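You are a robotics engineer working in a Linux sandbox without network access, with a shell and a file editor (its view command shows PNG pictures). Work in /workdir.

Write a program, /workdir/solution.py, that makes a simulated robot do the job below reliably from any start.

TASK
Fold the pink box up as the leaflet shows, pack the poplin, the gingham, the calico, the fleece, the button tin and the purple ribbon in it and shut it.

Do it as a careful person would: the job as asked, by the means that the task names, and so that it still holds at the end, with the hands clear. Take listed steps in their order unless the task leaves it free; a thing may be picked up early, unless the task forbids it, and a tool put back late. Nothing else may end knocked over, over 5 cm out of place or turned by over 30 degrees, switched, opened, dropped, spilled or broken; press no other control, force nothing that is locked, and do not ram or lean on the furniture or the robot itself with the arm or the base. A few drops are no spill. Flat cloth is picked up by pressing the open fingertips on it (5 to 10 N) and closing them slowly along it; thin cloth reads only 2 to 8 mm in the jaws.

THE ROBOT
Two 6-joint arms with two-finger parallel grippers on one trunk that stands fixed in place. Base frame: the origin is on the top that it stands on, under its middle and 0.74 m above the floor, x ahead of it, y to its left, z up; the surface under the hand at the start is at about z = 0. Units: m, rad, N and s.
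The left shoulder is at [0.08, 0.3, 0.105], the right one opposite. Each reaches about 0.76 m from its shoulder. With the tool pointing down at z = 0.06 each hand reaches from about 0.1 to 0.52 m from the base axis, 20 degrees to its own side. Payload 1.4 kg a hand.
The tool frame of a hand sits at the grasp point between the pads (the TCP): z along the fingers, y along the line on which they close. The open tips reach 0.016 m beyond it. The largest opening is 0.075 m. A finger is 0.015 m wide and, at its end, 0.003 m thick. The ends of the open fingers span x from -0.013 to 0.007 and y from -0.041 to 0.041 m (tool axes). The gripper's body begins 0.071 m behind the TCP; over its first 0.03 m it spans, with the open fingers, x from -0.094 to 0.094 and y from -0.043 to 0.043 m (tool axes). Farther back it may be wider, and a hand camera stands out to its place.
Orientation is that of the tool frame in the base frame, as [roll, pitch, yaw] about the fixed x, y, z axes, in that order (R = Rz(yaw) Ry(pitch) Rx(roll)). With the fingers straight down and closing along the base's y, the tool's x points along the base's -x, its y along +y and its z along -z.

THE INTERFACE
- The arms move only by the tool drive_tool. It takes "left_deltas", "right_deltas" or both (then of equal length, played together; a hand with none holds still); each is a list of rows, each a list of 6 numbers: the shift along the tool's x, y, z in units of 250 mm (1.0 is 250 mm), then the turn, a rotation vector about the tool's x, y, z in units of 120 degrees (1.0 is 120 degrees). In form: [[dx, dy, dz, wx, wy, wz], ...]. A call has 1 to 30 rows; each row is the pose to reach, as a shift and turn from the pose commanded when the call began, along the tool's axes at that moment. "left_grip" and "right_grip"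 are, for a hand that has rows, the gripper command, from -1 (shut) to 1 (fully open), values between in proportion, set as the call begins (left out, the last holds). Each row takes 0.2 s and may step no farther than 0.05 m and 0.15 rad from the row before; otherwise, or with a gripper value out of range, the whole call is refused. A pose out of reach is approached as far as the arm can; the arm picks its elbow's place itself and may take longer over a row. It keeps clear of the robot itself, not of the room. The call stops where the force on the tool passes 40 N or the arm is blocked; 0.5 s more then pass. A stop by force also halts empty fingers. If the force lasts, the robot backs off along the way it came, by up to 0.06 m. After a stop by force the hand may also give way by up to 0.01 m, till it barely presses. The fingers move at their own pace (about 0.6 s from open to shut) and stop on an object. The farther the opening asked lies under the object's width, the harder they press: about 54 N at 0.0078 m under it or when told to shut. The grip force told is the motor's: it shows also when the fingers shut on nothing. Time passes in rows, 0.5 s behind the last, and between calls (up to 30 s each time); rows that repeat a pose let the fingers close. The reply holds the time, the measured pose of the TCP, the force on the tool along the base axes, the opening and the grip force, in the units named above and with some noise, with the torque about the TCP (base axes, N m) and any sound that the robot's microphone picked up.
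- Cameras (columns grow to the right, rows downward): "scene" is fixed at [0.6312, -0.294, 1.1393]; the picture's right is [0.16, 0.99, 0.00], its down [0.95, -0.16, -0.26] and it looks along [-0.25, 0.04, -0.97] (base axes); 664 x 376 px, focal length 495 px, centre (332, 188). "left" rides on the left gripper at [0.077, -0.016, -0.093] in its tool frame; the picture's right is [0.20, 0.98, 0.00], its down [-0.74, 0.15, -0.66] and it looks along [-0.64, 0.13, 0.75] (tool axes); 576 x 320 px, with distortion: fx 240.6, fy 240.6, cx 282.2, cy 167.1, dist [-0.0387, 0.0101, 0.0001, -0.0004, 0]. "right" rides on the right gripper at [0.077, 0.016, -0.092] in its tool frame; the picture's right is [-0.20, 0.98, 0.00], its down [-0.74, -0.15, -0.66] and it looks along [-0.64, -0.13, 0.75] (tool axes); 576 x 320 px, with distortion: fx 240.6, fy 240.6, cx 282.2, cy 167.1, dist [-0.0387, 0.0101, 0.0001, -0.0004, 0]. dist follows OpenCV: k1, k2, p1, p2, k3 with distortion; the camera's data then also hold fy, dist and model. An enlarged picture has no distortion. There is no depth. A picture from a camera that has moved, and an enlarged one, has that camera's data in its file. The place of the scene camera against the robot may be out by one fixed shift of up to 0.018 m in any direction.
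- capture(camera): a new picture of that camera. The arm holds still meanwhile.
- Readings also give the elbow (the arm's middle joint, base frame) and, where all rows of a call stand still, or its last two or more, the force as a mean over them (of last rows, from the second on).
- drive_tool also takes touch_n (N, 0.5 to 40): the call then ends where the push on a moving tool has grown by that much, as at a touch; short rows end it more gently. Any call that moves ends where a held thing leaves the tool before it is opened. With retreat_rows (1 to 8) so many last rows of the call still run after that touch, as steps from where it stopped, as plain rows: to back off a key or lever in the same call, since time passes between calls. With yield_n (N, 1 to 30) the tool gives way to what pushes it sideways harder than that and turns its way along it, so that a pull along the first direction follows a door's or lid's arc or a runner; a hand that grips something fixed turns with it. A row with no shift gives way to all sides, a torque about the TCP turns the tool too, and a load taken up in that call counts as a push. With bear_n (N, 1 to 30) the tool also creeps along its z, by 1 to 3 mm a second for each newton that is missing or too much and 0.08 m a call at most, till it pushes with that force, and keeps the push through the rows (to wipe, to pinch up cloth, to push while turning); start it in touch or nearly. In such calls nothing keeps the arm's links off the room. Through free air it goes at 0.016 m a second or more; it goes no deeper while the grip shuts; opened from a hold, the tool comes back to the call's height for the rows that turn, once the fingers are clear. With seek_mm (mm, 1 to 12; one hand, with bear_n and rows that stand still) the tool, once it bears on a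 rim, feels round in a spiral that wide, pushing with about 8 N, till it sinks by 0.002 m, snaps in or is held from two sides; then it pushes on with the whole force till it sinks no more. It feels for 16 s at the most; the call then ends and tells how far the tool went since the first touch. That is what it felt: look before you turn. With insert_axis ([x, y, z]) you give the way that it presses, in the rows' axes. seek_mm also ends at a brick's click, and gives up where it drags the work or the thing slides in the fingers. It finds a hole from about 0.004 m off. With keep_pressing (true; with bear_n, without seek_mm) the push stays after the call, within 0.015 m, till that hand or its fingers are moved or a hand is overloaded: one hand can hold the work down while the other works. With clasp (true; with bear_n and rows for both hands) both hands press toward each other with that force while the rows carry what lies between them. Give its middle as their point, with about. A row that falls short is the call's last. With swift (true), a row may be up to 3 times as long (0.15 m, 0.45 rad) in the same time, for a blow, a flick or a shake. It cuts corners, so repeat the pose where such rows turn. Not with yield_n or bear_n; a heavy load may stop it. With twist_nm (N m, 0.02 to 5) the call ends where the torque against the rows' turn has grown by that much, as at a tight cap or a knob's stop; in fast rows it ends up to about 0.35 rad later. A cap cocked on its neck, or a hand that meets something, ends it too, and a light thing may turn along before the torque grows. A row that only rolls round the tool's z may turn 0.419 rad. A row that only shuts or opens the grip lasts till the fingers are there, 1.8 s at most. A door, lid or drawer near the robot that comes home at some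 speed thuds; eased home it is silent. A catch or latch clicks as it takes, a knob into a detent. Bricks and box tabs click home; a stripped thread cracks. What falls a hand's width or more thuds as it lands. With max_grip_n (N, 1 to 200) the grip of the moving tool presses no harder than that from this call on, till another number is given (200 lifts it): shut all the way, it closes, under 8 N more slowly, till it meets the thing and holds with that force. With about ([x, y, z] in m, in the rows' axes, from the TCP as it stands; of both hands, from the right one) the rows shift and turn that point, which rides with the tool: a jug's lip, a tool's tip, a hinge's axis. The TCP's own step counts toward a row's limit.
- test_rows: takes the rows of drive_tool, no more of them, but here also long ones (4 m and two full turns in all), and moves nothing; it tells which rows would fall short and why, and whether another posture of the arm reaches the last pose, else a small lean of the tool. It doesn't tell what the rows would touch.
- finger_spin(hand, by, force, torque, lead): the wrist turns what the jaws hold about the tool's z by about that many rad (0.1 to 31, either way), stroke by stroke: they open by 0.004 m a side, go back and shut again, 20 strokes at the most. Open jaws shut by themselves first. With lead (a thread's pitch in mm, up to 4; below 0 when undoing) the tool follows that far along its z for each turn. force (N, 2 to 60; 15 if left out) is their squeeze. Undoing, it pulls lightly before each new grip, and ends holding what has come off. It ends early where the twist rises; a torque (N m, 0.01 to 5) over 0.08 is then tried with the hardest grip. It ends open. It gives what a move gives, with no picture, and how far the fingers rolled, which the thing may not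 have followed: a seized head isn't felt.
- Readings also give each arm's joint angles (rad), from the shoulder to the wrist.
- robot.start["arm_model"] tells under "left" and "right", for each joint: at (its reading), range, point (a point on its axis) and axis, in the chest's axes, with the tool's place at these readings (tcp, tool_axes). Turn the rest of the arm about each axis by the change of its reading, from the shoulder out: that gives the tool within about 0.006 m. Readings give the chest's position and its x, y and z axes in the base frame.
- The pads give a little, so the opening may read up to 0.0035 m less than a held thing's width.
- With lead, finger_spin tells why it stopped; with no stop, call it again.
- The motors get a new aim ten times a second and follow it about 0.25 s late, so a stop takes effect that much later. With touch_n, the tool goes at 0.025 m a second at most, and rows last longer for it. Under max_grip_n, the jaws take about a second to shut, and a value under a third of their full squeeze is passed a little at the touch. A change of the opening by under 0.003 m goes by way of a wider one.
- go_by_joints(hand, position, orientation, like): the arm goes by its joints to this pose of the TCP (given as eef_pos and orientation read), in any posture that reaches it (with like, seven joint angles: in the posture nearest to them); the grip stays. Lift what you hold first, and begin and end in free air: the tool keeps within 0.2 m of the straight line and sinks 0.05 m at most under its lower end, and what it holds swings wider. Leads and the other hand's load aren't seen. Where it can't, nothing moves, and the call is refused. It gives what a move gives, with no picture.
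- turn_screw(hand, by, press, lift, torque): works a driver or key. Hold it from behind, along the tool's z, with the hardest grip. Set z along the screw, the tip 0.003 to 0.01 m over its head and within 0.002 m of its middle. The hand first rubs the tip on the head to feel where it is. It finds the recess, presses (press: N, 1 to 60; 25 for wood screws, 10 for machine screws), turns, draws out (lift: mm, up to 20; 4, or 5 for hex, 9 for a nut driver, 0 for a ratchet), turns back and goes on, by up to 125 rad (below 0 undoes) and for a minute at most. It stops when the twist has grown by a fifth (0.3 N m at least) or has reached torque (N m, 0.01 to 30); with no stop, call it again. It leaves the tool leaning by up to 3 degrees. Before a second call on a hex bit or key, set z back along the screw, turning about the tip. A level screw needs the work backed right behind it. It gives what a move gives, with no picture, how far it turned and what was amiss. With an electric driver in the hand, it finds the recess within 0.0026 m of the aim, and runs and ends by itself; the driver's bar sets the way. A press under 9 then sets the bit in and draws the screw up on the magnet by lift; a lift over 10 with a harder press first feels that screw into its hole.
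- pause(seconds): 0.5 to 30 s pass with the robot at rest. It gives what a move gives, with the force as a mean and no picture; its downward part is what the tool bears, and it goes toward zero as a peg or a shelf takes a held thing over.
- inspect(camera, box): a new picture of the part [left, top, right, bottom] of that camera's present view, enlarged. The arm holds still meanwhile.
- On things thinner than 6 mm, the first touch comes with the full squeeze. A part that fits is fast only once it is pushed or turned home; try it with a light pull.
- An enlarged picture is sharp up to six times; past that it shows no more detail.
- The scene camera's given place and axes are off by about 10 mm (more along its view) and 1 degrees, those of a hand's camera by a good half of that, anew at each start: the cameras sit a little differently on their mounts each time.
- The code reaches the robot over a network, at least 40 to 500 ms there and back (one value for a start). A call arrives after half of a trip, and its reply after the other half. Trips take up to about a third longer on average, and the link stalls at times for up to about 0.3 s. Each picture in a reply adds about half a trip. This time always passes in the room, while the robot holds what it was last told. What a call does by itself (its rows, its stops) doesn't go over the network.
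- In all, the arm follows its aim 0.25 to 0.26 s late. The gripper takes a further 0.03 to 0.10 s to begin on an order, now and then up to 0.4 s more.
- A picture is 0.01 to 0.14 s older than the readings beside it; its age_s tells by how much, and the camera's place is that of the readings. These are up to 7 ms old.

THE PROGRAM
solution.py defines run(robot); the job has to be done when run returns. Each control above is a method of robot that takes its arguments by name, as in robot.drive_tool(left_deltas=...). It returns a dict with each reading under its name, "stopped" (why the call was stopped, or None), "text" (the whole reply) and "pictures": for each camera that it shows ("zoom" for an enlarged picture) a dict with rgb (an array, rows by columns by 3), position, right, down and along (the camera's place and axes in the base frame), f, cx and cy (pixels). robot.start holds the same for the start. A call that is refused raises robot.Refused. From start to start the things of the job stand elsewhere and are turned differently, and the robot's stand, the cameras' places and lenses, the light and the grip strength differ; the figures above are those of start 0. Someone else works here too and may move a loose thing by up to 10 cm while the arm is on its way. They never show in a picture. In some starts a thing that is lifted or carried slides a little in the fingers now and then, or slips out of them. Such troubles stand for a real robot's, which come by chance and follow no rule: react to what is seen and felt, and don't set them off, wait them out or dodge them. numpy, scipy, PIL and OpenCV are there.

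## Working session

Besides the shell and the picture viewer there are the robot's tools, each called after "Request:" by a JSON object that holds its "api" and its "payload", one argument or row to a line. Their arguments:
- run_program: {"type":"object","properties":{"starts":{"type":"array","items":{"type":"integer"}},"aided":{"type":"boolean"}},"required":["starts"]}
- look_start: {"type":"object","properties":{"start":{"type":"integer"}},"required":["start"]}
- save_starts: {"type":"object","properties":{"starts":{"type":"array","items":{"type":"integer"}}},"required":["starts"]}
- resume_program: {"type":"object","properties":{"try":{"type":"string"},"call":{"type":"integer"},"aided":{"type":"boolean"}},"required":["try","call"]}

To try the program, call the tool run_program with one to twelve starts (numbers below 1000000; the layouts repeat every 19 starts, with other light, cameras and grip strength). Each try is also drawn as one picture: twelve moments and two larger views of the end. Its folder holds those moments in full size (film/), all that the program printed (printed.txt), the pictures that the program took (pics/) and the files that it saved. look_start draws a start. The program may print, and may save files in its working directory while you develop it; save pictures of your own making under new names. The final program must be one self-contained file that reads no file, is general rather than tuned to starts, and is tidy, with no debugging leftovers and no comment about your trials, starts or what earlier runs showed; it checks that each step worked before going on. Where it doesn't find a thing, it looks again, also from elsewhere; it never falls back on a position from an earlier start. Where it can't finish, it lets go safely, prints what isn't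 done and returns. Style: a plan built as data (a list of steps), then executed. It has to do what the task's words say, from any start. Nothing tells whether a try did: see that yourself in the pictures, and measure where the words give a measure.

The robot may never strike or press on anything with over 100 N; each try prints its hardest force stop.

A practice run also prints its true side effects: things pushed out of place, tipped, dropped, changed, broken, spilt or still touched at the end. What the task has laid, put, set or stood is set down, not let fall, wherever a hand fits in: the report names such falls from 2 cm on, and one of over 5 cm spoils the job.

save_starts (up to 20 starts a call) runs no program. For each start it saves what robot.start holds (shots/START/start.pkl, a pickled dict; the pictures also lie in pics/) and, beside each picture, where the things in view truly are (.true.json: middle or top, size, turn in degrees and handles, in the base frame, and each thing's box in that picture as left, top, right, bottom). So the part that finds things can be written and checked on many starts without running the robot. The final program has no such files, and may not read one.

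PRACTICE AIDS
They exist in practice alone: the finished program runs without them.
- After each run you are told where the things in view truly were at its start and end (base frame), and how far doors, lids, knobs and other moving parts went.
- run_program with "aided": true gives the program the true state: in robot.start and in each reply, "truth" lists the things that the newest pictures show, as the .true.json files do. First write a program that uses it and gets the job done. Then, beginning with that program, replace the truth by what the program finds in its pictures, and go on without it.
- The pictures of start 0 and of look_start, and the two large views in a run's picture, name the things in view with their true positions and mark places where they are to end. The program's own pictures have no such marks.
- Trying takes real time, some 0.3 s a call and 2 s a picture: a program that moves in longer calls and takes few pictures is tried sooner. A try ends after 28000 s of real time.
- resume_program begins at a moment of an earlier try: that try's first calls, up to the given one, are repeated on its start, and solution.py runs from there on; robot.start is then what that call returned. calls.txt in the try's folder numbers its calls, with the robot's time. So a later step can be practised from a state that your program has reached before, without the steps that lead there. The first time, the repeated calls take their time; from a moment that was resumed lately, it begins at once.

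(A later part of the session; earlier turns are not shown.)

Request:
{"api": "run_program", "payload": {
  "starts": [47,132,111,116,133,134,136,137,138,139,141,144],
  "aided": true
}}

```text
start 47: the program ran to its end; ended at 1528 s after 673 calls; force stops 0; side effects: none; picture: runs/103_start47/film.png
truly, at the start (base frame, m): pink box middle [0.255, -0.36, 0.002], turned 170.0 degrees; poplin middle [0.14, 0.035, 0.016], turned 10.0 degrees; pink box inside top [0.255, -0.362, 0.003], turned 170.0 degrees; gingham middle [0.251, 0.047, 0.016], turned 5.0 degrees; calico middle [0.149, -0.042, 0.016], turned 4.0 degrees; fleece middle [0.261, -0.03, 0.016], turned 9.0 degrees; button tin middle [0.165, -0.119, 0.017], turned 7.0 degrees; purple ribbon middle [0.264, -0.107, 0.017], turned 7.0 degrees; pink box left front ear middle [0.39, -0.29, 0.002], turned to 0.0 degrees (shut 90.0, open 0.0); pink box left side middle [0.375, -0.381, 0.002], turned to 0.0 degrees (shut 90.0, open 0.0); pink box front wall middle [0.271, -0.27, 0.002], turned to -0.0 degrees (shut 90.0, open 0.0); pink box wall top middle [0.275, -0.247, 0.002], turned to -0.0 degrees (shut 90.0, open 0.0); pink box inner wall middle [0.278, -0.225, 0.002], turned to 0.0 degrees (shut 90.0, open 0.0); pink box left back ear middle [0.359, -0.47, 0.002], turned to 0.0 degrees (shut 90.0, open 0.0); pink box back wall middle [0.24, -0.45, 0.002], turned to -0.0 degrees (shut 90.0, open 0.0); pink box right front ear middle [0.152, -0.248, 0.002], turned to 0.0 degrees (shut 90.0, open 0.0)
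truly, at the end (base frame, m): pink box middle [0.31, -0.262, 0.002], turned -88.0 degrees; poplin middle [0.319, -0.32, 0.011], turned -177.0 degrees; pink box inside top [0.312, -0.262, 0.003], turned -88.0 degrees; gingham middle [0.322, -0.319, 0.027], turned 1.0 degrees; calico middle [0.149, -0.042, 0.016], turned 4.0 degrees; fleece middle [0.261, -0.03, 0.016], turned 9.0 degrees; button tin middle [0.165, -0.119, 0.017], turned 7.0 degrees; purple ribbon middle [0.264, -0.107, 0.017], turned 7.0 degrees; pink box left side middle [0.306, -0.16, 0.021], turned to 88.8 degrees (shut 90.0, open 0.0); pink box left back ear middle [0.376, -0.18, 0.021], turned to 89.3 degrees (shut 90.0, open 0.0); pink box wall top middle [0.242, -0.265, 0.041], turned to 88.4 degrees (shut 90.0, open 0.0); pink box inner wall middle [0.246, -0.265, 0.022], turned to 90.6 degrees (shut 90.0, open 0.0); pink box front wall middle [0.238, -0.265, 0.021], turned to 89.2 degrees (shut 90.0, open 0.0); pink box left lid wing middle [0.462, -0.15, 0.07], turned to 50.2 degrees (shut 90.0, open 0.0); pink box back wall middle [0.398, -0.259, 0.012], turned to 33.4 degrees (shut 90.0, open 0.0); pink box lid middle [0.47, -0.256, 0.059], turned to -0.3 degrees (shut 90.0, open 0.0)
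truly, parts that move: pink box left front ear turns from 90 (shut) to 0 (open) degrees: 0 at the start, -30.4 to 151.5 on the way, 89.5 at the end; pink box left side turns from 90 (shut) to 0 (open) degrees: 0 at the start, 0 to 148.6 on the way, 88.8 at the end; pink box front wall turns from 90 (shut) to 0 (open) degrees: -0 at the start, -0.4 to 90 on the way, 89.2 at the end; pink box wall top turns from 90 (shut) to 0 (open) degrees: -0 at the start, -0.1 to 98.4 on the way, 88.4 at the end; pink box inner wall turns from 90 (shut) to 0 (open) degrees: 0 at the start, 0 to 109.2 on the way, 90.6 at the end; pink box left back ear turns from 90 (shut) to 0 (open) degrees: 0 at the start, -31.1 to 151.3 on the way, 89.3 at the end; pink box back wall turns from 90 (shut) to 0 (open) degrees: -0 at the start, -1.3 to 77 on the way, 33.4 at the end; pink box right front ear turns from 90 (shut) to 0 (open) degrees: 0 at the start, -30.7 to 150.2 on the way, 89.5 at the end

start 132: the program ran to its end; ended at 1469 s after 762 calls; force stops 0; side effects: none; picture: runs/103_start132/film.png
truly, at the start (base frame, m): pink box middle [0.28, -0.251, 0.002], turned 114.0 degrees; poplin middle [0.216, 0.015, 0.016], turned 98.0 degrees; pink box inside top [0.278, -0.252, 0.003], turned 114.0 degrees; gingham middle [0.208, 0.127, 0.016], turned 93.0 degrees; calico middle [0.294, 0.022, 0.016], turned 92.0 degrees; fleece middle [0.285, 0.134, 0.016], turned 97.0 degrees; button tin middle [0.371, 0.034, 0.017], turned 95.0 degrees; purple ribbon middle [0.363, 0.134, 0.017], turned 95.0 degrees; pink box left front ear middle [0.413, -0.325, 0.002], turned to 0.0 degrees (shut 90.0, open 0.0); pink box front wall middle [0.363, -0.214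, 0.002], turned to -0.0 degrees (shut 90.0, open 0.0); pink box wall top middle [0.384, -0.205, 0.002], turned to -0.0 degrees (shut 90.0, open 0.0); pink box left side middle [0.328, -0.362, 0.002], turned to 0.0 degrees (shut 90.0, open 0.0); pink box inner wall middle [0.405, -0.196, 0.002], turned to 0.0 degrees (shut 90.0, open 0.0); pink box left back ear middle [0.245, -0.398, 0.002], turned to 0.0 degrees (shut 90.0, open 0.0); pink box back wall middle [0.196, -0.288, 0.002], turned to -0.0 degrees (shut 90.0, open 0.0); pink box right front ear middle [0.316, -0.103, 0.002], turned to 0.0 degrees (shut 90.0, open 0.0)
truly, at the end (base frame, m): pink box middle [0.311, -0.187, 0.002], turned -85.0 degrees; pink box inside top [0.313, -0.186, 0.003], turned -85.0 degrees; calico middle [0.318, -0.188, 0.011], turned 5.0 degrees; fleece middle [0.319, -0.188, 0.027], turned 3.0 degrees; button tin middle [0.281, -0.133, 0.012], turned 86.0 degrees; pink box right lid wing middle [0.321, -0.284, 0.024], turned to 87.0 degrees (shut 90.0, open 0.0); pink box right side middle [0.319, -0.288, 0.021], turned to 89.1 degrees (shut 90.0, open 0.0); pink box wall top middle [0.243, -0.192, 0.041], turned to 88.9 degrees (shut 90.0, open 0.0); pink box lid middle [0.316, -0.186, 0.039], turned to 90.8 degrees (shut 90.0, open 0.0); pink box lid flap middle [0.25, -0.191, 0.022], turned to 89.6 degrees (shut 90.0, open 0.0); pink box inner wall middle [0.247, -0.192, 0.022], turned to 90.1 degrees (shut 90.0, open 0.0); pink box front wall middle [0.24, -0.192, 0.021], turned to 89.2 degrees (shut 90.0, open 0.0); pink box back wall middle [0.382, -0.181, 0.021], turned to 90.6 degrees (shut 90.0, open 0.0); pink box left front ear middle [0.237, -0.115, 0.021], turned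 to 89.5 degrees (shut 90.0, open 0.0); pink box left lid wing middle [0.306, -0.089, 0.024], turned to 87.0 degrees (shut 90.0, open 0.0); pink box left side middle [0.303, -0.085, 0.021], turned to 89.1 degrees (shut 90.0, open 0.0)
truly, parts that move: pink box left front ear turns from 90 (shut) to 0 (open) degrees: 0 at the start, -33.6 to 140.3 on the way, 89.5 at the end; pink box front wall turns from 90 (shut) to 0 (open) degrees: -0 at the start, -0.5 to 90.9 on the way, 89.2 at the end; pink box wall top turns from 90 (shut) to 0 (open) degrees: -0 at the start, -0.1 to 98.6 on the way, 88.9 at the end; pink box left side turns from 90 (shut) to 0 (open) degrees: 0 at the start, 0 to 149.3 on the way, 89.1 at the end; pink box inner wall turns from 90 (shut) to 0 (open) degrees: 0 at the start, 0 to 108.4 on the way, 90.1 at the end; pink box left back ear turns from 90 (shut) to 0 (open) degrees: 0 at the start, -34.3 to 137.7 on the way, 82.5 at the end; pink box back wall turns from 90 (shut) to 0 (open) degrees: -0 at the start, -0.9 to 90.7 on the way, 90.6 at the end; pink box right front ear turns from 90 (shut) to 0 (open) degrees: 0 at the start, -28.7 to 149.7 on the way, 89.5 at the end

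start 111: the program ran to its end; ended at 1485 s after 773 calls; force stops 0; side effects: none; picture: runs/103_start111/film.png
truly, at the start (base frame, m): pink box middle [0.267, -0.214, 0.002], turned 83.0 degrees; poplin middle [0.356, 0.011, 0.016], turned 158.0 degrees; pink box inside top [0.265, -0.214, 0.003], turned 83.0 degrees; gingham middle [0.255, 0.059, 0.016], turned 153.0 degrees; calico middle [0.389, 0.081, 0.016], turned 152.0 degrees; fleece middle [0.288, 0.13, 0.016], turned 157.0 degrees; button tin middle [0.416, 0.155, 0.017], turned 155.0 degrees; pink box inner wall middle [0.402, -0.231, 0.002], turned to 0.0 degrees (shut 90.0, open 0.0); pink box wall top middle [0.38, -0.228, 0.002], turned to -0.0 degrees (shut 90.0, open 0.0); pink box left front ear middle [0.344, -0.345, 0.002], turned to 0.0 degrees (shut 90.0, open 0.0); pink box front wall middle [0.357, -0.225, 0.002], turned to -0.0 degrees (shut 90.0, open 0.0); pink box left side middle [0.252, -0.334, 0.002], turned to 0.0 degrees (shut 90.0, open 0.0); goods board middle [0.338, 0.105, 0.004], turned 155.0 degrees; pink box right front ear middle [0.374, -0.105, 0.002], turned to 0.0 degrees (shut 90.0, open 0.0); pink box right side middle [0.282, -0.093, 0.002], turned to 0.0 degrees (shut 90.0, open 0.0); pink box left back ear middle [0.162, -0.322, 0.002], turned to 0.0 degrees (shut 90.0, open 0.0)
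truly, at the end (base frame, m): pink box middle [0.301, -0.189, 0.002], turned -86.0 degrees; poplin middle [0.306, -0.189, 0.011], turned 3.0 degrees; pink box inside top [0.302, -0.189, 0.003], turned -86.0 degrees; gingham middle [0.309, -0.188, 0.027], turned 5.0 degrees; calico middle [0.306, -0.131, 0.011], turned -175.0 degrees; fleece middle [0.305, -0.132, 0.027], turned -177.0 degrees; pink box right lid wing middle [0.31, -0.286, 0.023], turned to 87.0 degrees (shut 90.0, open 0.0); pink box right side middle [0.307, -0.291, 0.021], turned to 89.2 degrees (shut 90.0, open 0.0); pink box wall top middle [0.232, -0.193, 0.041], turned to 88.0 degrees (shut 90.0, open 0.0); pink box lid middle [0.305, -0.189, 0.038], turned to 91.7 degrees (shut 90.0, open 0.0); pink box inner wall middle [0.236, -0.193, 0.022], turned to 90.9 degrees (shut 90.0, open 0.0); pink box lid flap middle [0.239, -0.193, 0.02], turned to 89.1 degrees (shut 90.0, open 0.0); pink box front wall middle [0.229, -0.194, 0.021], turned to 89.2 degrees (shut 90.0, open 0.0); pink box back wall middle [0.372, -0.184, 0.021], turned to 90.6 degrees (shut 90.0, open 0.0); pink box left front ear middle [0.227, -0.116, 0.021], turned to 89.5 degrees (shut 90.0, open 0.0); pink box left lid wing middle [0.297, -0.091, 0.023], turned to 87.0 degrees (shut 90.0, open 0.0)
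truly, parts that move: pink box inner wall turns from 90 (shut) to 0 (open) degrees: 0 at the start, 0 to 108.4 on the way, 90.9 at the end; pink box wall top turns from 90 (shut) to 0 (open) degrees: -0 at the start, -0 to 98.5 on the way, 88 at the end; pink box left front ear turns from 90 (shut) to 0 (open) degrees: 0 at the start, -32.2 to 144.4 on the way, 89.5 at the end; pink box front wall turns from 90 (shut) to 0 (open) degrees: -0 at the start, -0.4 to 91 on the way, 89.2 at the end; pink box left side turns from 90 (shut) to 0 (open) degrees: 0 at the start, 0 to 149 on the way, 89.2 at the end; pink box right front ear turns from 90 (shut) to 0 (open) degrees: 0 at the start, -29.3 to 150.9 on the way, 89.5 at the end; pink box right side turns from 90 (shut) to 0 (open) degrees: 0 at the start, 0 to 148.4 on the way, 89.2 at the end; pink box left back ear turns from 90 (shut) to 0 (open) degrees: 0 at the start, -32.9 to 141.6 on the way, 83.8 at the end

start 116: the program ran to its end; ended at 1645 s after 812 calls; force stops 0; side effects: none; picture: runs/103_start116/film.png
truly, at the start (base frame, m): pink box middle [0.333, -0.275, 0.002], turned -151.0 degrees; poplin middle [0.353, 0.139, 0.016], turned -77.0 degrees; gingham middle [0.372, 0.029, 0.016], turned -82.0 degrees; calico middle [0.276, 0.125, 0.016], turned -83.0 degrees; fleece middle [0.295, 0.015, 0.016], turned -78.0 degrees; button tin middle [0.2, 0.105, 0.017], turned -80.0 degrees; purple ribbon middle [0.218, 0.007, 0.017], turned -80.0 degrees; pink box back wall middle [0.376, -0.355, 0.002], turned to -0.0 degrees (shut 90.0, open 0.0); pink box left back ear middle [0.482, -0.297, 0.002], turned to 0.0 degrees (shut 90.0, open 0.0); pink box left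 side middle [0.439, -0.217, 0.002], turned to 0.0 degrees (shut 90.0, open 0.0); pink box lid middle [0.417, -0.43, 0.002], turned to 0.0 degrees (shut 90.0, open 0.0); pink box left lid wing middle [0.516, -0.379, 0.002], turned to 0.0 degrees (shut 90.0, open 0.0); pink box front wall middle [0.289, -0.194, 0.002], turned to -0.0 degrees (shut 90.0, open 0.0); pink box left front ear middle [0.395, -0.136, 0.002], turned to 0.0 degrees (shut 90.0, open 0.0); pink box right back ear middle [0.27, -0.412, 0.002], turned to 0.0 degrees (shut 90.0, open 0.0); pink box right side middle [0.226, -0.333, 0.002], turned to 0.0 degrees (shut 90.0, open 0.0)
truly, at the end (base frame, m): pink box middle [0.294, -0.178, 0.002], turned -88.0 degrees; poplin middle [0.295, -0.122, 0.011], turned -179.0 degrees; pink box inside top [0.296, -0.178, 0.003], turned -88.0 degrees; gingham middle [0.297, -0.119, 0.027], turned -178.0 degrees; calico middle [0.297, -0.176, 0.011], turned -177.0 degrees; pink box right lid wing middle [0.3, -0.276, 0.024], turned to 87.0 degrees (shut 90.0, open 0.0); pink box right side middle [0.298, -0.28, 0.021], turned to 89.1 degrees (shut 90.0, open 0.0); pink box wall top middle [0.225, -0.181, 0.041], turned to 88.1 degrees (shut 90.0, open 0.0); pink box lid middle [0.298, -0.178, 0.038], turned to 91.2 degrees (shut 90.0, open 0.0); pink box inner wall middle [0.229, -0.181, 0.022], turned to 90.8 degrees (shut 90.0, open 0.0); pink box lid flap middle [0.232, -0.181, 0.021], turned to 89.2 degrees (shut 90.0, open 0.0); pink box front wall middle [0.222, -0.181, 0.021], turned to 89.2 degrees (shut 90.0, open 0.0); pink box back wall middle [0.365, -0.175, 0.021], turned to 90.6 degrees (shut 90.0, open 0.0); pink box left front ear middle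 [0.222, -0.103, 0.021], turned to 89.5 degrees (shut 90.0, open 0.0); pink box left lid wing middle [0.292, -0.08, 0.024], turned to 87.0 degrees (shut 90.0, open 0.0); pink box left side middle [0.29, -0.076, 0.021], turned to 89.1 degrees (shut 90.0, open 0.0)
truly, parts that move: pink box back wall turns from 90 (shut) to 0 (open) degrees: -0 at the start, -1.4 to 90.7 on the way, 90.6 at the end; pink box left back ear turns from 90 (shut) to 0 (open) degrees: 0 at the start, -33.4 to 151.5 on the way, 90.1 at the end; pink box left side turns from 90 (shut) to 0 (open) degrees: 0 at the start, -0.1 to 149.1 on the way, 89.1 at the end; pink box lid turns from 90 (shut) to 0 (open) degrees: 0 at the start, -0.8 to 91.2 on the way, 91.2 at the end; pink box left lid wing turns from 90 (shut) to 0 (open) degrees: 0 at the start, 0 to 106.2 on the way, 87 at the end; pink box front wall turns from 90 (shut) to 0 (open) degrees: -0 at the start, -0.2 to 89.9 on the way, 89.2 at the end; pink box left front ear turns from 90 (shut) to 0 (open) degrees: 0 at the start, -32.7 to 151.8 on the way, 89.5 at the end; pink box right back ear turns from 90 (shut) to 0 (open) degrees: 0 at the start, -31 to 151 on the way, 90 at the end

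start 133: the program ran to its end; ended at 1390 s after 748 calls; force stops 0; side effects: none; picture: runs/103_start133/film.png
truly, at the start (base frame, m): pink box middle [0.357, -0.29, 0.002], turned -179.0 degrees; poplin middle [0.311, 0.153, 0.016], turned -5.0 degrees; pink box inside top [0.357, -0.292, 0.003], turned -179.0 degrees; gingham middle [0.421, 0.137, 0.016], turned -10.0 degrees; calico middle [0.3, 0.076, 0.016], turned -11.0 degrees; fleece middle [0.411, 0.06, 0.016], turned -6.0 degrees; button tin middle [0.296, -0.003, 0.017], turned -8.0 degrees; purple ribbon middle [0.395, -0.016, 0.017], turned -8.0 degrees; pink box left side middle [0.479, -0.289, 0.002], turned to 0.0 degrees (shut 90.0, open 0.0); pink box back wall middle [0.358, -0.382, 0.002], turned to -0.0 degrees (shut 90.0, open 0.0); pink box front wall middle [0.356, -0.199, 0.002], turned to -0.0 degrees (shut 90.0, open 0.0); pink box left back ear middle [0.479, -0.379, 0.002], turned to 0.0 degrees (shut 90.0, open 0.0); pink box left front ear middle [0.477, -0.197, 0.002], turned to 0.0 degrees (shut 90.0, open 0.0); pink box wall top middle [0.356, -0.176, 0.002], turned to -0.0 degrees (shut 90.0, open 0.0); pink box inner wall middle [0.356, -0.154, 0.002], turned to 0.0 degrees (shut 90.0, open 0.0); pink box right side middle [0.236, -0.292, 0.002], turned to 0.0 degrees (shut 90.0, open 0.0)
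truly, at the end (base frame, m): pink box middle [0.299, -0.176, 0.002], turned -89.0 degrees; poplin middle [0.307, -0.117, 0.011], turned 4.0 degrees; pink box inside top [0.301, -0.176, 0.003], turned -89.0 degrees; gingham middle [0.307, -0.116, 0.027], turned -1.0 degrees; calico middle [0.307, -0.174, 0.011], turned 178.0 degrees; fleece middle [0.306, -0.174, 0.027], turned 3.0 degrees; pink box right lid wing middle [0.302, -0.274, 0.024], turned to 87.0 degrees (shut 90.0, open 0.0); pink box right side middle [0.3, -0.278, 0.021], turned to 89.0 degrees (shut 90.0, open 0.0); pink box wall top middle [0.231, -0.177, 0.041], turned to 87.7 degrees (shut 90.0, open 0.0); pink box lid middle [0.304, -0.176, 0.039], turned to 90.8 degrees (shut 90.0, open 0.0); pink box lid flap middle [0.238, -0.176, 0.022], turned to 89.6 degrees (shut 90.0, open 0.0); pink box inner wall middle [0.234, -0.177, 0.022], turned to 91.2 degrees (shut 90.0, open 0.0); pink box front wall middle [0.227, -0.177, 0.021], turned to 89.2 degrees (shut 90.0, open 0.0); pink box back wall middle [0.371, -0.175, 0.021], turned to 90.6 degrees (shut 90.0, open 0.0); pink box left front ear middle [0.23, -0.099, 0.021], turned to 89.5 degrees (shut 90.0, open 0.0); pink box left lid wing middle [0.301, -0.078, 0.024], turned to 87.0 degrees (shut 90.0, open 0.0)
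truly, parts that move: pink box left side turns from 90 (shut) to 0 (open) degrees: 0 at the start, 0 to 148.7 on the way, 89.1 at the end; pink box back wall turns from 90 (shut) to 0 (open) degrees: -0 at the start, -1.2 to 90.7 on the way, 90.6 at the end; pink box front wall turns from 90 (shut) to 0 (open) degrees: -0 at the start, -0 to 90.8 on the way, 89.2 at the end; pink box left back ear turns from 90 (shut) to 0 (open) degrees: 0 at the start, -31.6 to 150.8 on the way, 88.9 at the end; pink box left front ear turns from 90 (shut) to 0 (open) degrees: 0 at the start, -30.9 to 151.5 on the way, 89.5 at the end; pink box wall top turns from 90 (shut) to 0 (open) degrees: -0 at the start, -0.1 to 98.4 on the way, 87.7 at the end; pink box inner wall turns from 90 (shut) to 0 (open) degrees: 0 at the start, 0 to 107.7 on the way, 91.2 at the end; pink box right side turns from 90 (shut) to 0 (open) degrees: 0 at the start, 0 to 147.9 on the way, 89 at the end

start 134: the program ran to its end; ended at 1434 s after 718 calls; force stops 0; side effects: none; picture: runs/103_start134/film.png
truly, at the start (base frame, m): pink box middle [0.29, -0.253, 0.002], turned 83.0 degrees; poplin middle [0.37, 0.06, 0.016], turned -116.0 degrees; gingham middle [0.314, -0.037, 0.016], turned -121.0 degrees; calico middle [0.302, 0.099, 0.016], turned -122.0 degrees; fleece middle [0.246, 0.001, 0.016], turned -117.0 degrees; button tin middle [0.231, 0.132, 0.017], turned -119.0 degrees; purple ribbon middle [0.182, 0.044, 0.017], turned -119.0 degrees; pink box wall top middle [0.403, -0.267, 0.002], turned to -0.0 degrees (shut 90.0, open 0.0); pink box front wall middle [0.38, -0.264, 0.002], turned to -0.0 degrees (shut 90.0, open 0.0); pink box inner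 wall middle [0.425, -0.269, 0.002], turned to 0.0 degrees (shut 90.0, open 0.0); pink box left front ear middle [0.367, -0.384, 0.002], turned to 0.0 degrees (shut 90.0, open 0.0); pink box left side middle [0.275, -0.373, 0.002], turned to 0.0 degrees (shut 90.0, open 0.0); pink box right front ear middle [0.396, -0.144, 0.002], turned to 0.0 degrees (shut 90.0, open 0.0); pink box right side middle [0.304, -0.133, 0.002], turned to 0.0 degrees (shut 90.0, open 0.0); pink box back wall middle [0.199, -0.242, 0.002], turned to -0.0 degrees (shut 90.0, open 0.0); pink box left back ear middle [0.185, -0.362, 0.002], turned to 0.0 degrees (shut 90.0, open 0.0)
truly, at the end (base frame, m): pink box middle [0.302, -0.21, 0.002], turned -87.0 degrees; pink box inside top [0.303, -0.21, 0.003], turned -87.0 degrees; calico middle [0.31, -0.21, 0.011], turned -178.0 degrees; fleece middle [0.31, -0.209, 0.027], turned -174.0 degrees; button tin middle [0.273, -0.153, 0.012], turned -118.0 degrees; purple ribbon middle [0.331, -0.148, 0.012], turned -91.0 degrees; pink box right lid wing middle [0.309, -0.308, 0.025], turned to 86.9 degrees (shut 90.0, open 0.0); pink box wall top middle [0.233, -0.214, 0.041], turned to 88.3 degrees (shut 90.0, open 0.0); pink box right side middle [0.307, -0.312, 0.021], turned to 89.0 degrees (shut 90.0, open 0.0); pink box lid middle [0.306, -0.21, 0.039], turned to 90.4 degrees (shut 90.0, open 0.0); pink box lid flap middle [0.24, -0.214, 0.023], turned to 90.0 degrees (shut 90.0, open 0.0); pink box inner wall middle [0.237, -0.214, 0.022], turned to 90.6 degrees (shut 90.0, open 0.0); pink box front wall middle [0.23, -0.214, 0.021], turned to 89.2 degrees (shut 90.0, open 0.0); pink box back wall middle [0.373, -0.207, 0.021], turned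 to 90.6 degrees (shut 90.0, open 0.0); pink box left front ear middle [0.229, -0.137, 0.021], turned to 89.5 degrees (shut 90.0, open 0.0); pink box left lid wing middle [0.299, -0.113, 0.025], turned to 86.9 degrees (shut 90.0, open 0.0)
truly, parts that move: pink box wall top turns from 90 (shut) to 0 (open) degrees: -0 at the start, -0 to 98.4 on the way, 88.3 at the end; pink box front wall turns from 90 (shut) to 0 (open) degrees: -0 at the start, -0.2 to 90.2 on the way, 89.2 at the end; pink box inner wall turns from 90 (shut) to 0 (open) degrees: 0 at the start, 0 to 113.8 on the way, 90.6 at the end; pink box left front ear turns from 90 (shut) to 0 (open) degrees: 0 at the start, -27.8 to 151.5 on the way, 89.5 at the end; pink box left side turns from 90 (shut) to 0 (open) degrees: 0 at the start, 0 to 147.9 on the way, 89 at the end; pink box right front ear turns from 90 (shut) to 0 (open) degrees: 0 at the start, -29.3 to 150.9 on the way, 89.5 at the end; pink box right side turns from 90 (shut) to 0 (open) degrees: 0 at the start, 0 to 148.4 on the way, 89 at the end; pink box back wall turns from 90 (shut) to 0 (open) degrees: -0 at the start, -1.6 to 90.7 on the way, 90.6 at the end

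start 136: the program ran to its end; ended at 1349 s after 718 calls; force stops 0; side effects: none; picture: runs/103_start136/film.png
truly, at the start (base frame, m): pink box middle [0.267, -0.255, 0.002], turned 95.0 degrees; poplin middle [0.402, 0.007, 0.016], turned -163.0 degrees; pink box inside top [0.265, -0.255, 0.003], turned 95.0 degrees; gingham middle [0.294, -0.019, 0.016], turned -168.0 degrees; calico middle [0.383, 0.083, 0.016], turned -169.0 degrees; fleece middle [0.274, 0.056, 0.016], turned -164.0 degrees; button tin middle [0.358, 0.157, 0.017], turned -166.0 degrees; purple ribbon middle [0.261, 0.132, 0.017], turned -166.0 degrees; pink box inner wall middle [0.403, -0.243, 0.002], turned to 0.0 degrees (shut 90.0, open 0.0); pink box wall top middle [0.381, -0.245, 0.002], turned to -0.0 degrees (shut 90.0, open 0.0); pink box front wall middle [0.358, -0.247, 0.002], turned to -0.0 degrees (shut 90.0, open 0.0); pink box left front ear middle [0.369, -0.368, 0.002], turned to 0.0 degrees (shut 90.0, open 0.0); pink box left side middle [0.277, -0.376, 0.002], turned to 0.0 degrees (shut 90.0, open 0.0); pink box right front ear middle [0.349, -0.127, 0.002], turned to 0.0 degrees (shut 90.0, open 0.0); pink box right side middle [0.256, -0.134, 0.002], turned to 0.0 degrees (shut 90.0, open 0.0); pink box back wall middle [0.176, -0.263, 0.002], turned to -0.0 degrees (shut 90.0, open 0.0)
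truly, at the end (base frame, m): pink box middle [0.304, -0.18, 0.002], turned -90.0 degrees; pink box inside top [0.306, -0.18, 0.003], turned -90.0 degrees; calico middle [0.316, -0.179, 0.011], turned 178.0 degrees; fleece middle [0.313, -0.18, 0.027], turned -178.0 degrees; button tin middle [0.279, -0.126, 0.012], turned 119.0 degrees; purple ribbon middle [0.339, -0.12, 0.012], turned 159.0 degrees; pink box right lid wing middle [0.307, -0.278, 0.024], turned to 87.0 degrees (shut 90.0, open 0.0); pink box right side middle [0.304, -0.282, 0.021], turned to 89.1 degrees (shut 90.0, open 0.0); pink box wall top middle [0.235, -0.181, 0.041], turned to 89.7 degrees (shut 90.0, open 0.0); pink box lid middle [0.308, -0.18, 0.038], turned to 91.2 degrees (shut 90.0, open 0.0); pink box inner wall middle [0.239, -0.181, 0.022], turned to 89.2 degrees (shut 90.0, open 0.0); pink box lid flap middle [0.242, -0.181, 0.021], turned to 89.2 degrees (shut 90.0, open 0.0); pink box front wall middle [0.232, -0.181, 0.021], turned to 89.2 degrees (shut 90.0, open 0.0); pink box back wall middle [0.375, -0.18, 0.021], turned to 90.6 degrees (shut 90.0, open 0.0); pink box left front ear middle [0.235, -0.103, 0.021], turned to 89.5 degrees (shut 90.0, open 0.0); pink box left lid wing middle [0.306, -0.083, 0.024], turned to 87.0 degrees (shut 90.0, open 0.0)
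truly, parts that move: pink box inner wall turns from 90 (shut) to 0 (open) degrees: 0 at the start, 0 to 108.5 on the way, 89.2 at the end; pink box wall top turns from 90 (shut) to 0 (open) degrees: -0 at the start, -0 to 98.5 on the way, 89.7 at the end; pink box front wall turns from 90 (shut) to 0 (open) degrees: -0 at the start, -2.9 to 90.7 on the way, 89.2 at the end; pink box left front ear turns from 90 (shut) to 0 (open) degrees: 0 at the start, -29.3 to 151.9 on the way, 89.5 at the end; pink box left side turns from 90 (shut) to 0 (open) degrees: 0 at the start, 0 to 148.4 on the way, 89.1 at the end; pink box right front ear turns from 90 (shut) to 0 (open) degrees: 0 at the start, -28.9 to 149.9 on the way, 89.5 at the end; pink box right side turns from 90 (shut) to 0 (open) degrees: 0 at the start, 0 to 148.3 on the way, 89.1 at the end; pink box back wall turns from 90 (shut) to 0 (open) degrees: -0 at the start, -1.1 to 90.7 on the way, 90.6 at the end

start 137: the program ran to its end; ended at 1393 s after 731 calls; force stops 0; side effects: none; picture: runs/103_start137/film.png
truly, at the start (base frame, m): pink box middle [0.268, -0.232, 0.002], turned 81.0 degrees; poplin middle [0.231, 0.073, 0.016], turned 84.0 degrees; pink box inside top [0.267, -0.232, 0.003], turned 81.0 degrees; gingham middle [0.249, 0.183, 0.016], turned 79.0 degrees; calico middle [0.308, 0.061, 0.016], turned 78.0 degrees; fleece middle [0.326, 0.171, 0.016], turned 83.0 degrees; button tin middle [0.386, 0.054, 0.017], turned 81.0 degrees; purple ribbon middle [0.401, 0.153, 0.017], turned 81.0 degrees; pink box inner wall middle [0.403, -0.254, 0.002], turned to 0.0 degrees (shut 90.0, open 0.0); pink box wall top middle [0.381, -0.25, 0.002], turned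 to -0.0 degrees (shut 90.0, open 0.0); pink box front wall middle [0.358, -0.247, 0.002], turned to -0.0 degrees (shut 90.0, open 0.0); pink box left front ear middle [0.341, -0.366, 0.002], turned to 0.0 degrees (shut 90.0, open 0.0); pink box left side middle [0.249, -0.352, 0.002], turned to 0.0 degrees (shut 90.0, open 0.0); pink box right front ear middle [0.378, -0.127, 0.002], turned to 0.0 degrees (shut 90.0, open 0.0); goods board middle [0.317, 0.116, 0.004], turned 81.0 degrees; pink box right side middle [0.287, -0.113, 0.002], turned to 0.0 degrees (shut 90.0, open 0.0)
truly, at the end (base frame, m): pink box middle [0.303, -0.185, 0.002], turned -88.0 degrees; poplin middle [0.312, -0.126, 0.011], turned -176.0 degrees; pink box inside top [0.305, -0.185, 0.003], turned -88.0 degrees; gingham middle [0.309, -0.127, 0.027], turned 3.0 degrees; calico middle [0.314, -0.185, 0.011], turned 4.0 degrees; fleece middle [0.311, -0.186, 0.027], turned 2.0 degrees; pink box right lid wing middle [0.309, -0.283, 0.024], turned to 87.0 degrees (shut 90.0, open 0.0); pink box right side middle [0.306, -0.287, 0.021], turned to 89.0 degrees (shut 90.0, open 0.0); pink box wall top middle [0.234, -0.188, 0.041], turned to 89.1 degrees (shut 90.0, open 0.0); pink box lid middle [0.308, -0.185, 0.039], turned to 90.7 degrees (shut 90.0, open 0.0); pink box lid flap middle [0.242, -0.188, 0.022], turned to 89.6 degrees (shut 90.0, open 0.0); pink box inner wall middle [0.238, -0.188, 0.022], turned to 89.9 degrees (shut 90.0, open 0.0); pink box front wall middle [0.231, -0.188, 0.021], turned to 89.2 degrees (shut 90.0, open 0.0); pink box back wall middle [0.374, -0.183, 0.021], turned to 90.6 degrees (shut 90.0, open 0.0); pink box left front ear middle [0.232, -0.11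, 0.021], turned to 89.5 degrees (shut 90.0, open 0.0); pink box left lid wing middle [0.302, -0.088, 0.024], turned to 87.0 degrees (shut 90.0, open 0.0)
truly, parts that move: pink box inner wall turns from 90 (shut) to 0 (open) degrees: 0 at the start, 0 to 108.8 on the way, 89.9 at the end; pink box wall top turns from 90 (shut) to 0 (open) degrees: -0 at the start, -0 to 98.4 on the way, 89.1 at the end; pink box front wall turns from 90 (shut) to 0 (open) degrees: -0 at the start, -0.3 to 90.4 on the way, 89.2 at the end; pink box left front ear turns from 90 (shut) to 0 (open) degrees: 0 at the start, -31 to 151.7 on the way, 89.5 at the end; pink box left side turns from 90 (shut) to 0 (open) degrees: 0 at the start, 0 to 148.7 on the way, 89 at the end; pink box right front ear turns from 90 (shut) to 0 (open) degrees: 0 at the start, -28.8 to 150.4 on the way, 89.5 at the end; pink box right side turns from 90 (shut) to 0 (open) degrees: 0 at the start, 0 to 148.3 on the way, 89 at the end; pink box back wall turns from 90 (shut) to 0 (open) degrees: -0 at the start, -1 to 90.7 on the way, 90.6 at the end

start 138: the program ran to its end; ended at 1712 s after 747 calls; force stops 0; side effects: none; picture: runs/103_start138/film.png
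truly, at the start (base frame, m): pink box middle [0.337, -0.27, 0.002], turned 71.0 degrees; poplin middle [0.226, 0.141, 0.016], turned 5.0 degrees; pink box inside top [0.335, -0.269, 0.003], turned 71.0 degrees; gingham middle [0.338, 0.144, 0.016], turned 0.0 degrees; fleece middle [0.341, 0.066, 0.016], turned 4.0 degrees; pink box front wall middle [0.423, -0.3, 0.002], turned to -0.0 degrees (shut 90.0, open 0.0); pink box wall top middle [0.445, -0.307, 0.002], turned to -0.0 degrees (shut 90.0, open 0.0); pink box inner wall middle [0.466, -0.314, 0.002], turned to 0.0 degrees (shut 90.0, open 0.0); pink box left front ear middle [0.385, -0.414, 0.002], turned to 0.0 degrees (shut 90.0, open 0.0); pink box right front ear middle [0.464, -0.186, 0.002], turned to 0.0 degrees (shut 90.0, open 0.0); pink box left side middle [0.298, -0.385, 0.002], turned to 0.0 degrees (shut 90.0, open 0.0); pink box right side middle [0.376, -0.155, 0.002], turned to 0.0 degrees (shut 90.0, open 0.0); pink box back wall middle [0.251, -0.24, 0.002], turned to -0.0 degrees (shut 90.0, open 0.0); pink box left back ear middle [0.212, -0.355, 0.002], turned to 0.0 degrees (shut 90.0, open 0.0); pink box right back ear middle [0.291, -0.126, 0.002], turned to 0.0 degrees (shut 90.0, open 0.0); pink box lid middle [0.169, -0.213, 0.002], turned to 0.0 degrees (shut 90.0, open 0.0)
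truly, at the end (base frame, m): pink box middle [0.302, -0.183, 0.002], turned -83.0 degrees; poplin middle [0.296, -0.125, 0.011], turned 5.0 degrees; pink box inside top [0.304, -0.183, 0.003], turned -83.0 degrees; gingham middle [0.303, -0.124, 0.027], turned 7.0 degrees; calico middle [0.311, -0.18, 0.011], turned 8.0 degrees; fleece middle [0.309, -0.18, 0.027], turned 6.0 degrees; pink box right lid wing middle [0.316, -0.28, 0.025], turned to 86.9 degrees (shut 90.0, open 0.0); pink box right side middle [0.314, -0.284, 0.021], turned to 89.0 degrees (shut 90.0, open 0.0); pink box wall top middle [0.234, -0.191, 0.041], turned to 88.7 degrees (shut 90.0, open 0.0); pink box lid middle [0.306, -0.182, 0.039], turned to 90.5 degrees (shut 90.0, open 0.0); pink box lid flap middle [0.241, -0.19, 0.023], turned to 89.9 degrees (shut 90.0, open 0.0); pink box front wall middle [0.231, -0.191, 0.021], turned to 89.2 degrees (shut 90.0, open 0.0); pink box back wall middle [0.373, -0.175, 0.021], turned to 90.6 degrees (shut 90.0, open 0.0); pink box left front ear middle [0.225, -0.114, 0.021], turned to 89.5 degrees (shut 90.0, open 0.0); pink box left lid wing middle [0.293, -0.085, 0.025], turned to 86.9 degrees (shut 90.0, open 0.0); pink box left side middle [0.29, -0.082, 0.021], turned to 89.0 degrees (shut 90.0, open 0.0)
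truly, parts that move: pink box front wall turns from 90 (shut) to 0 (open) degrees: -0 at the start, -0.1 to 90.8 on the way, 89.2 at the end; pink box wall top turns from 90 (shut) to 0 (open) degrees: -0 at the start, -0 to 98.5 on the way, 88.7 at the end; pink box inner wall turns from 90 (shut) to 0 (open) degrees: 0 at the start, 0 to 108.4 on the way, 90.2 at the end; pink box left front ear turns from 90 (shut) to 0 (open) degrees: 0 at the start, -30.6 to 144.3 on the way, 89.5 at the end; pink box right front ear turns from 90 (shut) to 0 (open) degrees: 0 at the start, -29.1 to 149.9 on the way, 89.5 at the end; pink box left side turns from 90 (shut) to 0 (open) degrees: 0 at the start, 0 to 148.7 on the way, 89 at the end; pink box right side turns from 90 (shut) to 0 (open) degrees: 0 at the start, 0 to 148.3 on the way, 89 at the end; pink box back wall turns from 90 (shut) to 0 (open) degrees: -0 at the start, -1 to 90.7 on the way, 90.6 at the end

start 139: the program ran to its end; ended at 854 s after 414 calls; force stops 0; side effects: none; picture: runs/103_start139/film.png
truly, at the start (base frame, m): pink box middle [0.216, -0.185, 0.002], turned 174.0 degrees; poplin middle [0.204, 0.159, 0.016], turned 40.0 degrees; pink box inside top [0.216, -0.186, 0.003], turned 174.0 degrees; gingham middle [0.294, 0.226, 0.016], turned 35.0 degrees; calico middle [0.251, 0.097, 0.016], turned 34.0 degrees; fleece middle [0.341, 0.164, 0.016], turned 39.0 degrees; button tin middle [0.303, 0.038, 0.017], turned 37.0 degrees; purple ribbon middle [0.383, 0.099, 0.017], turned 37.0 degrees; pink box left back ear middle [0.327, -0.288, 0.002], turned to 0.0 degrees (shut 90.0, open 0.0); pink box left side middle [0.337, -0.198, 0.002], turned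 to 0.0 degrees (shut 90.0, open 0.0); pink box left lid wing middle [0.308, -0.376, 0.002], turned to 0.0 degrees (shut 90.0, open 0.0); goods board middle [0.296, 0.131, 0.004], turned 37.0 degrees; pink box back wall middle [0.206, -0.276, 0.002], turned to -0.0 degrees (shut 90.0, open 0.0); pink box left front ear middle [0.346, -0.106, 0.002], turned to 0.0 degrees (shut 90.0, open 0.0); pink box lid middle [0.197, -0.361, 0.002], turned to 0.0 degrees (shut 90.0, open 0.0); pink box lid flap middle [0.188, -0.442, 0.002], turned to 0.0 degrees (shut 90.0, open 0.0)
truly, at the end (base frame, m): pink box middle [0.382, -0.204, 0.002], turned 151.0 degrees; poplin middle [0.204, 0.159, 0.016], turned 40.0 degrees; pink box inside top [0.381, -0.205, 0.003], turned 151.0 degrees; gingham middle [0.294, 0.226, 0.016], turned 35.0 degrees; calico middle [0.251, 0.097, 0.016], turned 34.0 degrees; fleece middle [0.341, 0.164, 0.016], turned 39.0 degrees; button tin middle [0.303, 0.038, 0.017], turned 37.0 degrees; purple ribbon middle [0.383, 0.099, 0.017], turned 37.0 degrees; pink box right back ear middle [0.244, -0.23, 0.021], turned to -14.5 degrees (shut 90.0, open 0.0); pink box right side middle [0.293, -0.154, 0.021], turned to 89.1 degrees (shut 90.0, open 0.0); pink box back wall middle [0.338, -0.284, 0.002], turned to 0.0 degrees (shut 90.0, open 0.0); pink box right lid wing middle [0.197, -0.307, 0.002], turned to 0.5 degrees (shut 90.0, open 0.0); pink box right front ear middle [0.347, -0.106, 0.021], turned to 89.5 degrees (shut 90.0, open 0.0); pink box lid middle [0.296, -0.359, 0.002], turned to -0.1 degrees (shut 90.0, open 0.0); pink box wall top middle [0.415, -0.144, 0.041], turned to 89.4 degrees (shut 90.0, open 0.0); pink box inner wall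 middle [0.413, -0.147, 0.022], turned to 89.6 degrees (shut 90.0, open 0.0)
truly, parts that move: pink box left back ear turns from 90 (shut) to 0 (open) degrees: 0 at the start, -31 to 0.3 on the way, -14.9 at the end; pink box left side turns from 90 (shut) to 0 (open) degrees: 0 at the start, 0 to 148.6 on the way, 88.8 at the end; pink box left lid wing turns from 90 (shut) to 0 (open) degrees: 0 at the start, 0 to 0.5 on the way, 0.4 at the end; pink box back wall turns from 90 (shut) to 0 (open) degrees: -0 at the start, -1.2 to 1.4 on the way, 0 at the end; pink box left front ear turns from 90 (shut) to 0 (open) degrees: 0 at the start, -30.3 to 150.8 on the way, 89.5 at the end; pink box lid turns from 90 (shut) to 0 (open) degrees: 0 at the start, -0.3 to 0.1 on the way, -0.1 at the end; pink box lid flap turns from 90 (shut) to 0 (open) degrees: 0 at the start, 0 to 0 on the way, 0 at the end; pink box right lid wing turns from 90 (shut) to 0 (open) degrees: 0 at the start, 0 to 0.6 on the way, 0.5 at the end

start 141: the program ran to its end; ended at 1528 s after 803 calls; force stops 0; side effects: none; picture: runs/103_start141/film.png
truly, at the start (base frame, m): pink box middle [0.258, -0.328, 0.002], turned -157.0 degrees; poplin middle [0.27, 0.071, 0.016], turned 113.0 degrees; pink box inside top [0.259, -0.329, 0.003], turned -157.0 degrees; gingham middle [0.232, 0.177, 0.016], turned 108.0 degrees; calico middle [0.343, 0.098, 0.016], turned 107.0 degrees; button tin middle [0.414, 0.13, 0.017], turned 110.0 degrees; purple ribbon middle [0.38, 0.224, 0.017], turned 110.0 degrees; pink box left side middle [0.369, -0.28, 0.002], turned to 0.0 degrees (shut 90.0, open 0.0); pink box left back ear middle [0.405, -0.363, 0.002],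 turned to 0.0 degrees (shut 90.0, open 0.0); pink box left front ear middle [0.333, -0.195, 0.002], turned to 0.0 degrees (shut 90.0, open 0.0); pink box back wall middle [0.294, -0.412, 0.002], turned to -0.0 degrees (shut 90.0, open 0.0); pink box left lid wing middle [0.432, -0.449, 0.002], turned to 0.0 degrees (shut 90.0, open 0.0); goods board middle [0.324, 0.151, 0.004], turned 110.0 degrees; pink box front wall middle [0.222, -0.244, 0.002], turned to -0.0 degrees (shut 90.0, open 0.0); pink box wall top middle [0.213, -0.223, 0.002], turned to -0.0 degrees (shut 90.0, open 0.0); pink box lid middle [0.328, -0.491, 0.002], turned to 0.0 degrees (shut 90.0, open 0.0)
truly, at the end (base frame, m): pink box middle [0.303, -0.181, 0.002], turned -83.0 degrees; pink box inside top [0.305, -0.181, 0.003], turned -83.0 degrees; calico middle [0.313, -0.179, 0.011], turned 9.0 degrees; button tin middle [0.273, -0.125, 0.012], turned 95.0 degrees; purple ribbon middle [0.33, -0.117, 0.012], turned 69.0 degrees; pink box right lid wing middle [0.319, -0.278, 0.024], turned to 87.0 degrees (shut 90.0, open 0.0); pink box right side middle [0.317, -0.282, 0.021], turned to 89.1 degrees (shut 90.0, open 0.0); pink box wall top middle [0.235, -0.19, 0.041], turned to 89.5 degrees (shut 90.0, open 0.0); pink box lid middle [0.308, -0.181, 0.038], turned to 91.1 degrees (shut 90.0, open 0.0); pink box lid flap middle [0.242, -0.189, 0.021], turned to 89.3 degrees (shut 90.0, open 0.0); pink box inner wall middle [0.239, -0.19, 0.022], turned to 89.4 degrees (shut 90.0, open 0.0); pink box front wall middle [0.232, -0.191, 0.021], turned to 89.2 degrees (shut 90.0, open 0.0); pink box back wall middle [0.374, -0.172, 0.021], turned to 90.6 degrees (shut 90.0, open 0.0); goods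 board middle [0.324, 0.151, 0.004], turned 110.0 degrees; pink box left front ear middle [0.225, -0.113, 0.021], turned to 89.5 degrees (shut 90.0, open 0.0); pink box left lid wing middle [0.293, -0.084, 0.024], turned to 87.0 degrees (shut 90.0, open 0.0)
truly, parts that move: pink box left side turns from 90 (shut) to 0 (open) degrees: 0 at the start, -0.1 to 148.4 on the way, 89.1 at the end; pink box left back ear turns from 90 (shut) to 0 (open) degrees: 0 at the start, -30 to 151.4 on the way, 87.6 at the end; pink box left front ear turns from 90 (shut) to 0 (open) degrees: 0 at the start, -29.3 to 152.3 on the way, 89.5 at the end; pink box back wall turns from 90 (shut) to 0 (open) degrees: -0 at the start, -1.7 to 90.7 on the way, 90.6 at the end; pink box left lid wing turns from 90 (shut) to 0 (open) degrees: 0 at the start, 0 to 93.6 on the way, 87 at the end; pink box front wall turns from 90 (shut) to 0 (open) degrees: -0 at the start, -0.4 to 90.8 on the way, 89.2 at the end; pink box wall top turns from 90 (shut) to 0 (open) degrees: -0 at the start, -0.1 to 98.3 on the way, 89.5 at the end; pink box lid turns from 90 (shut) to 0 (open) degrees: 0 at the start, -0.8 to 91.1 on the way, 91.1 at the end

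start 144: the program ran to its end; ended at 1419 s after 736 calls; force stops 0; side effects: none; picture: runs/103_start144/film.png
truly, at the start (base frame, m): pink box middle [0.315, -0.271, 0.002], turned 99.0 degrees; poplin middle [0.289, -0.027, 0.016], turned 138.0 degrees; gingham middle [0.211, 0.054, 0.016], turned 133.0 degrees; calico middle [0.345, 0.028, 0.016], turned 132.0 degrees; fleece middle [0.267, 0.109, 0.016], turned 137.0 degrees; button tin middle [0.396, 0.087, 0.017], turned 135.0 degrees; purple ribbon middle [0.326, 0.158, 0.017], turned 135.0 degrees; pink box front wall middle [0.405, -0.257, 0.002], turned to -0.0 degrees (shut 90.0, open 0.0); pink box wall top middle [0.427, -0.253, 0.002], turned to -0.0 degrees (shut 90.0, open 0.0); pink box inner wall middle [0.449, -0.25, 0.002], turned to 0.0 degrees (shut 90.0, open 0.0); pink box left front ear middle [0.425, -0.376, 0.002], turned to 0.0 degrees (shut 90.0, open 0.0); pink box left side middle [0.333, -0.39, 0.002], turned to 0.0 degrees (shut 90.0, open 0.0); pink box right front ear middle [0.387, -0.137, 0.002], turned to 0.0 degrees (shut 90.0, open 0.0); pink box back wall middle [0.224, -0.285, 0.002], turned to -0.0 degrees (shut 90.0, open 0.0); pink box right side middle [0.296, -0.151, 0.002], turned to 0.0 degrees (shut 90.0, open 0.0); pink box left back ear middle [0.244, -0.404, 0.002], turned to 0.0 degrees (shut 90.0, open 0.0)
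truly, at the end (base frame, m): pink box middle [0.301, -0.194, 0.002], turned -88.0 degrees; pink box inside top [0.303, -0.194, 0.003], turned -88.0 degrees; calico middle [0.308, -0.192, 0.011], turned 0.0 degrees; fleece middle [0.308, -0.194, 0.027], turned -177.0 degrees; button tin middle [0.273, -0.136, 0.012], turned 85.0 degrees; purple ribbon middle [0.332, -0.133, 0.012], turned 138.0 degrees; pink box right lid wing middle [0.307, -0.292, 0.024], turned to 87.0 degrees (shut 90.0, open 0.0); pink box right side middle [0.305, -0.296, 0.021], turned to 89.1 degrees (shut 90.0, open 0.0); pink box wall top middle [0.233, -0.196, 0.041], turned to 89.6 degrees (shut 90.0, open 0.0); pink box lid middle [0.306, -0.194, 0.039], turned to 90.9 degrees (shut 90.0, open 0.0); pink box lid flap middle [0.24, -0.196, 0.022], turned to 89.5 degrees (shut 90.0, open 0.0); pink box inner wall middle [0.237, -0.196, 0.022], turned to 89.3 degrees (shut 90.0, open 0.0); pink box front wall middle [0.229, -0.196, 0.021], turned to 89.2 degrees (shut 90.0, open 0.0); pink box back wall middle [0.373, -0.192, 0.021], turned to 90.6 degrees (shut 90.0, open 0.0); pink box left front ear middle [0.23, -0.119, 0.021], turned to 89.5 degrees (shut 90.0, open 0.0); pink box left lid wing middle [0.3, -0.096, 0.024], turned to 87.0 degrees (shut 90.0, open 0.0)
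truly, parts that move: pink box front wall turns from 90 (shut) to 0 (open) degrees: -0 at the start, -0.2 to 90 on the way, 89.2 at the end; pink box wall top turns from 90 (shut) to 0 (open) degrees: -0 at the start, -0 to 98.6 on the way, 89.6 at the end; pink box inner wall turns from 90 (shut) to 0 (open) degrees: 0 at the start, 0 to 109.4 on the way, 89.3 at the end; pink box left front ear turns from 90 (shut) to 0 (open) degrees: 0 at the start, -29.2 to 151.8 on the way, 89.5 at the end; pink box left side turns from 90 (shut) to 0 (open) degrees: 0 at the start, 0 to 148.3 on the way, 89.1 at the end; pink box right front ear turns from 90 (shut) to 0 (open) degrees: 0 at the start, -28.7 to 150.3 on the way, 89.5 at the end; pink box back wall turns from 90 (shut) to 0 (open) degrees: -0 at the start, -1.5 to 90.7 on the way, 90.6 at the end; pink box right side turns from 90 (shut) to 0 (open) degrees: 0 at the start, 0 to 148.2 on the way, 89.1 at the end
```

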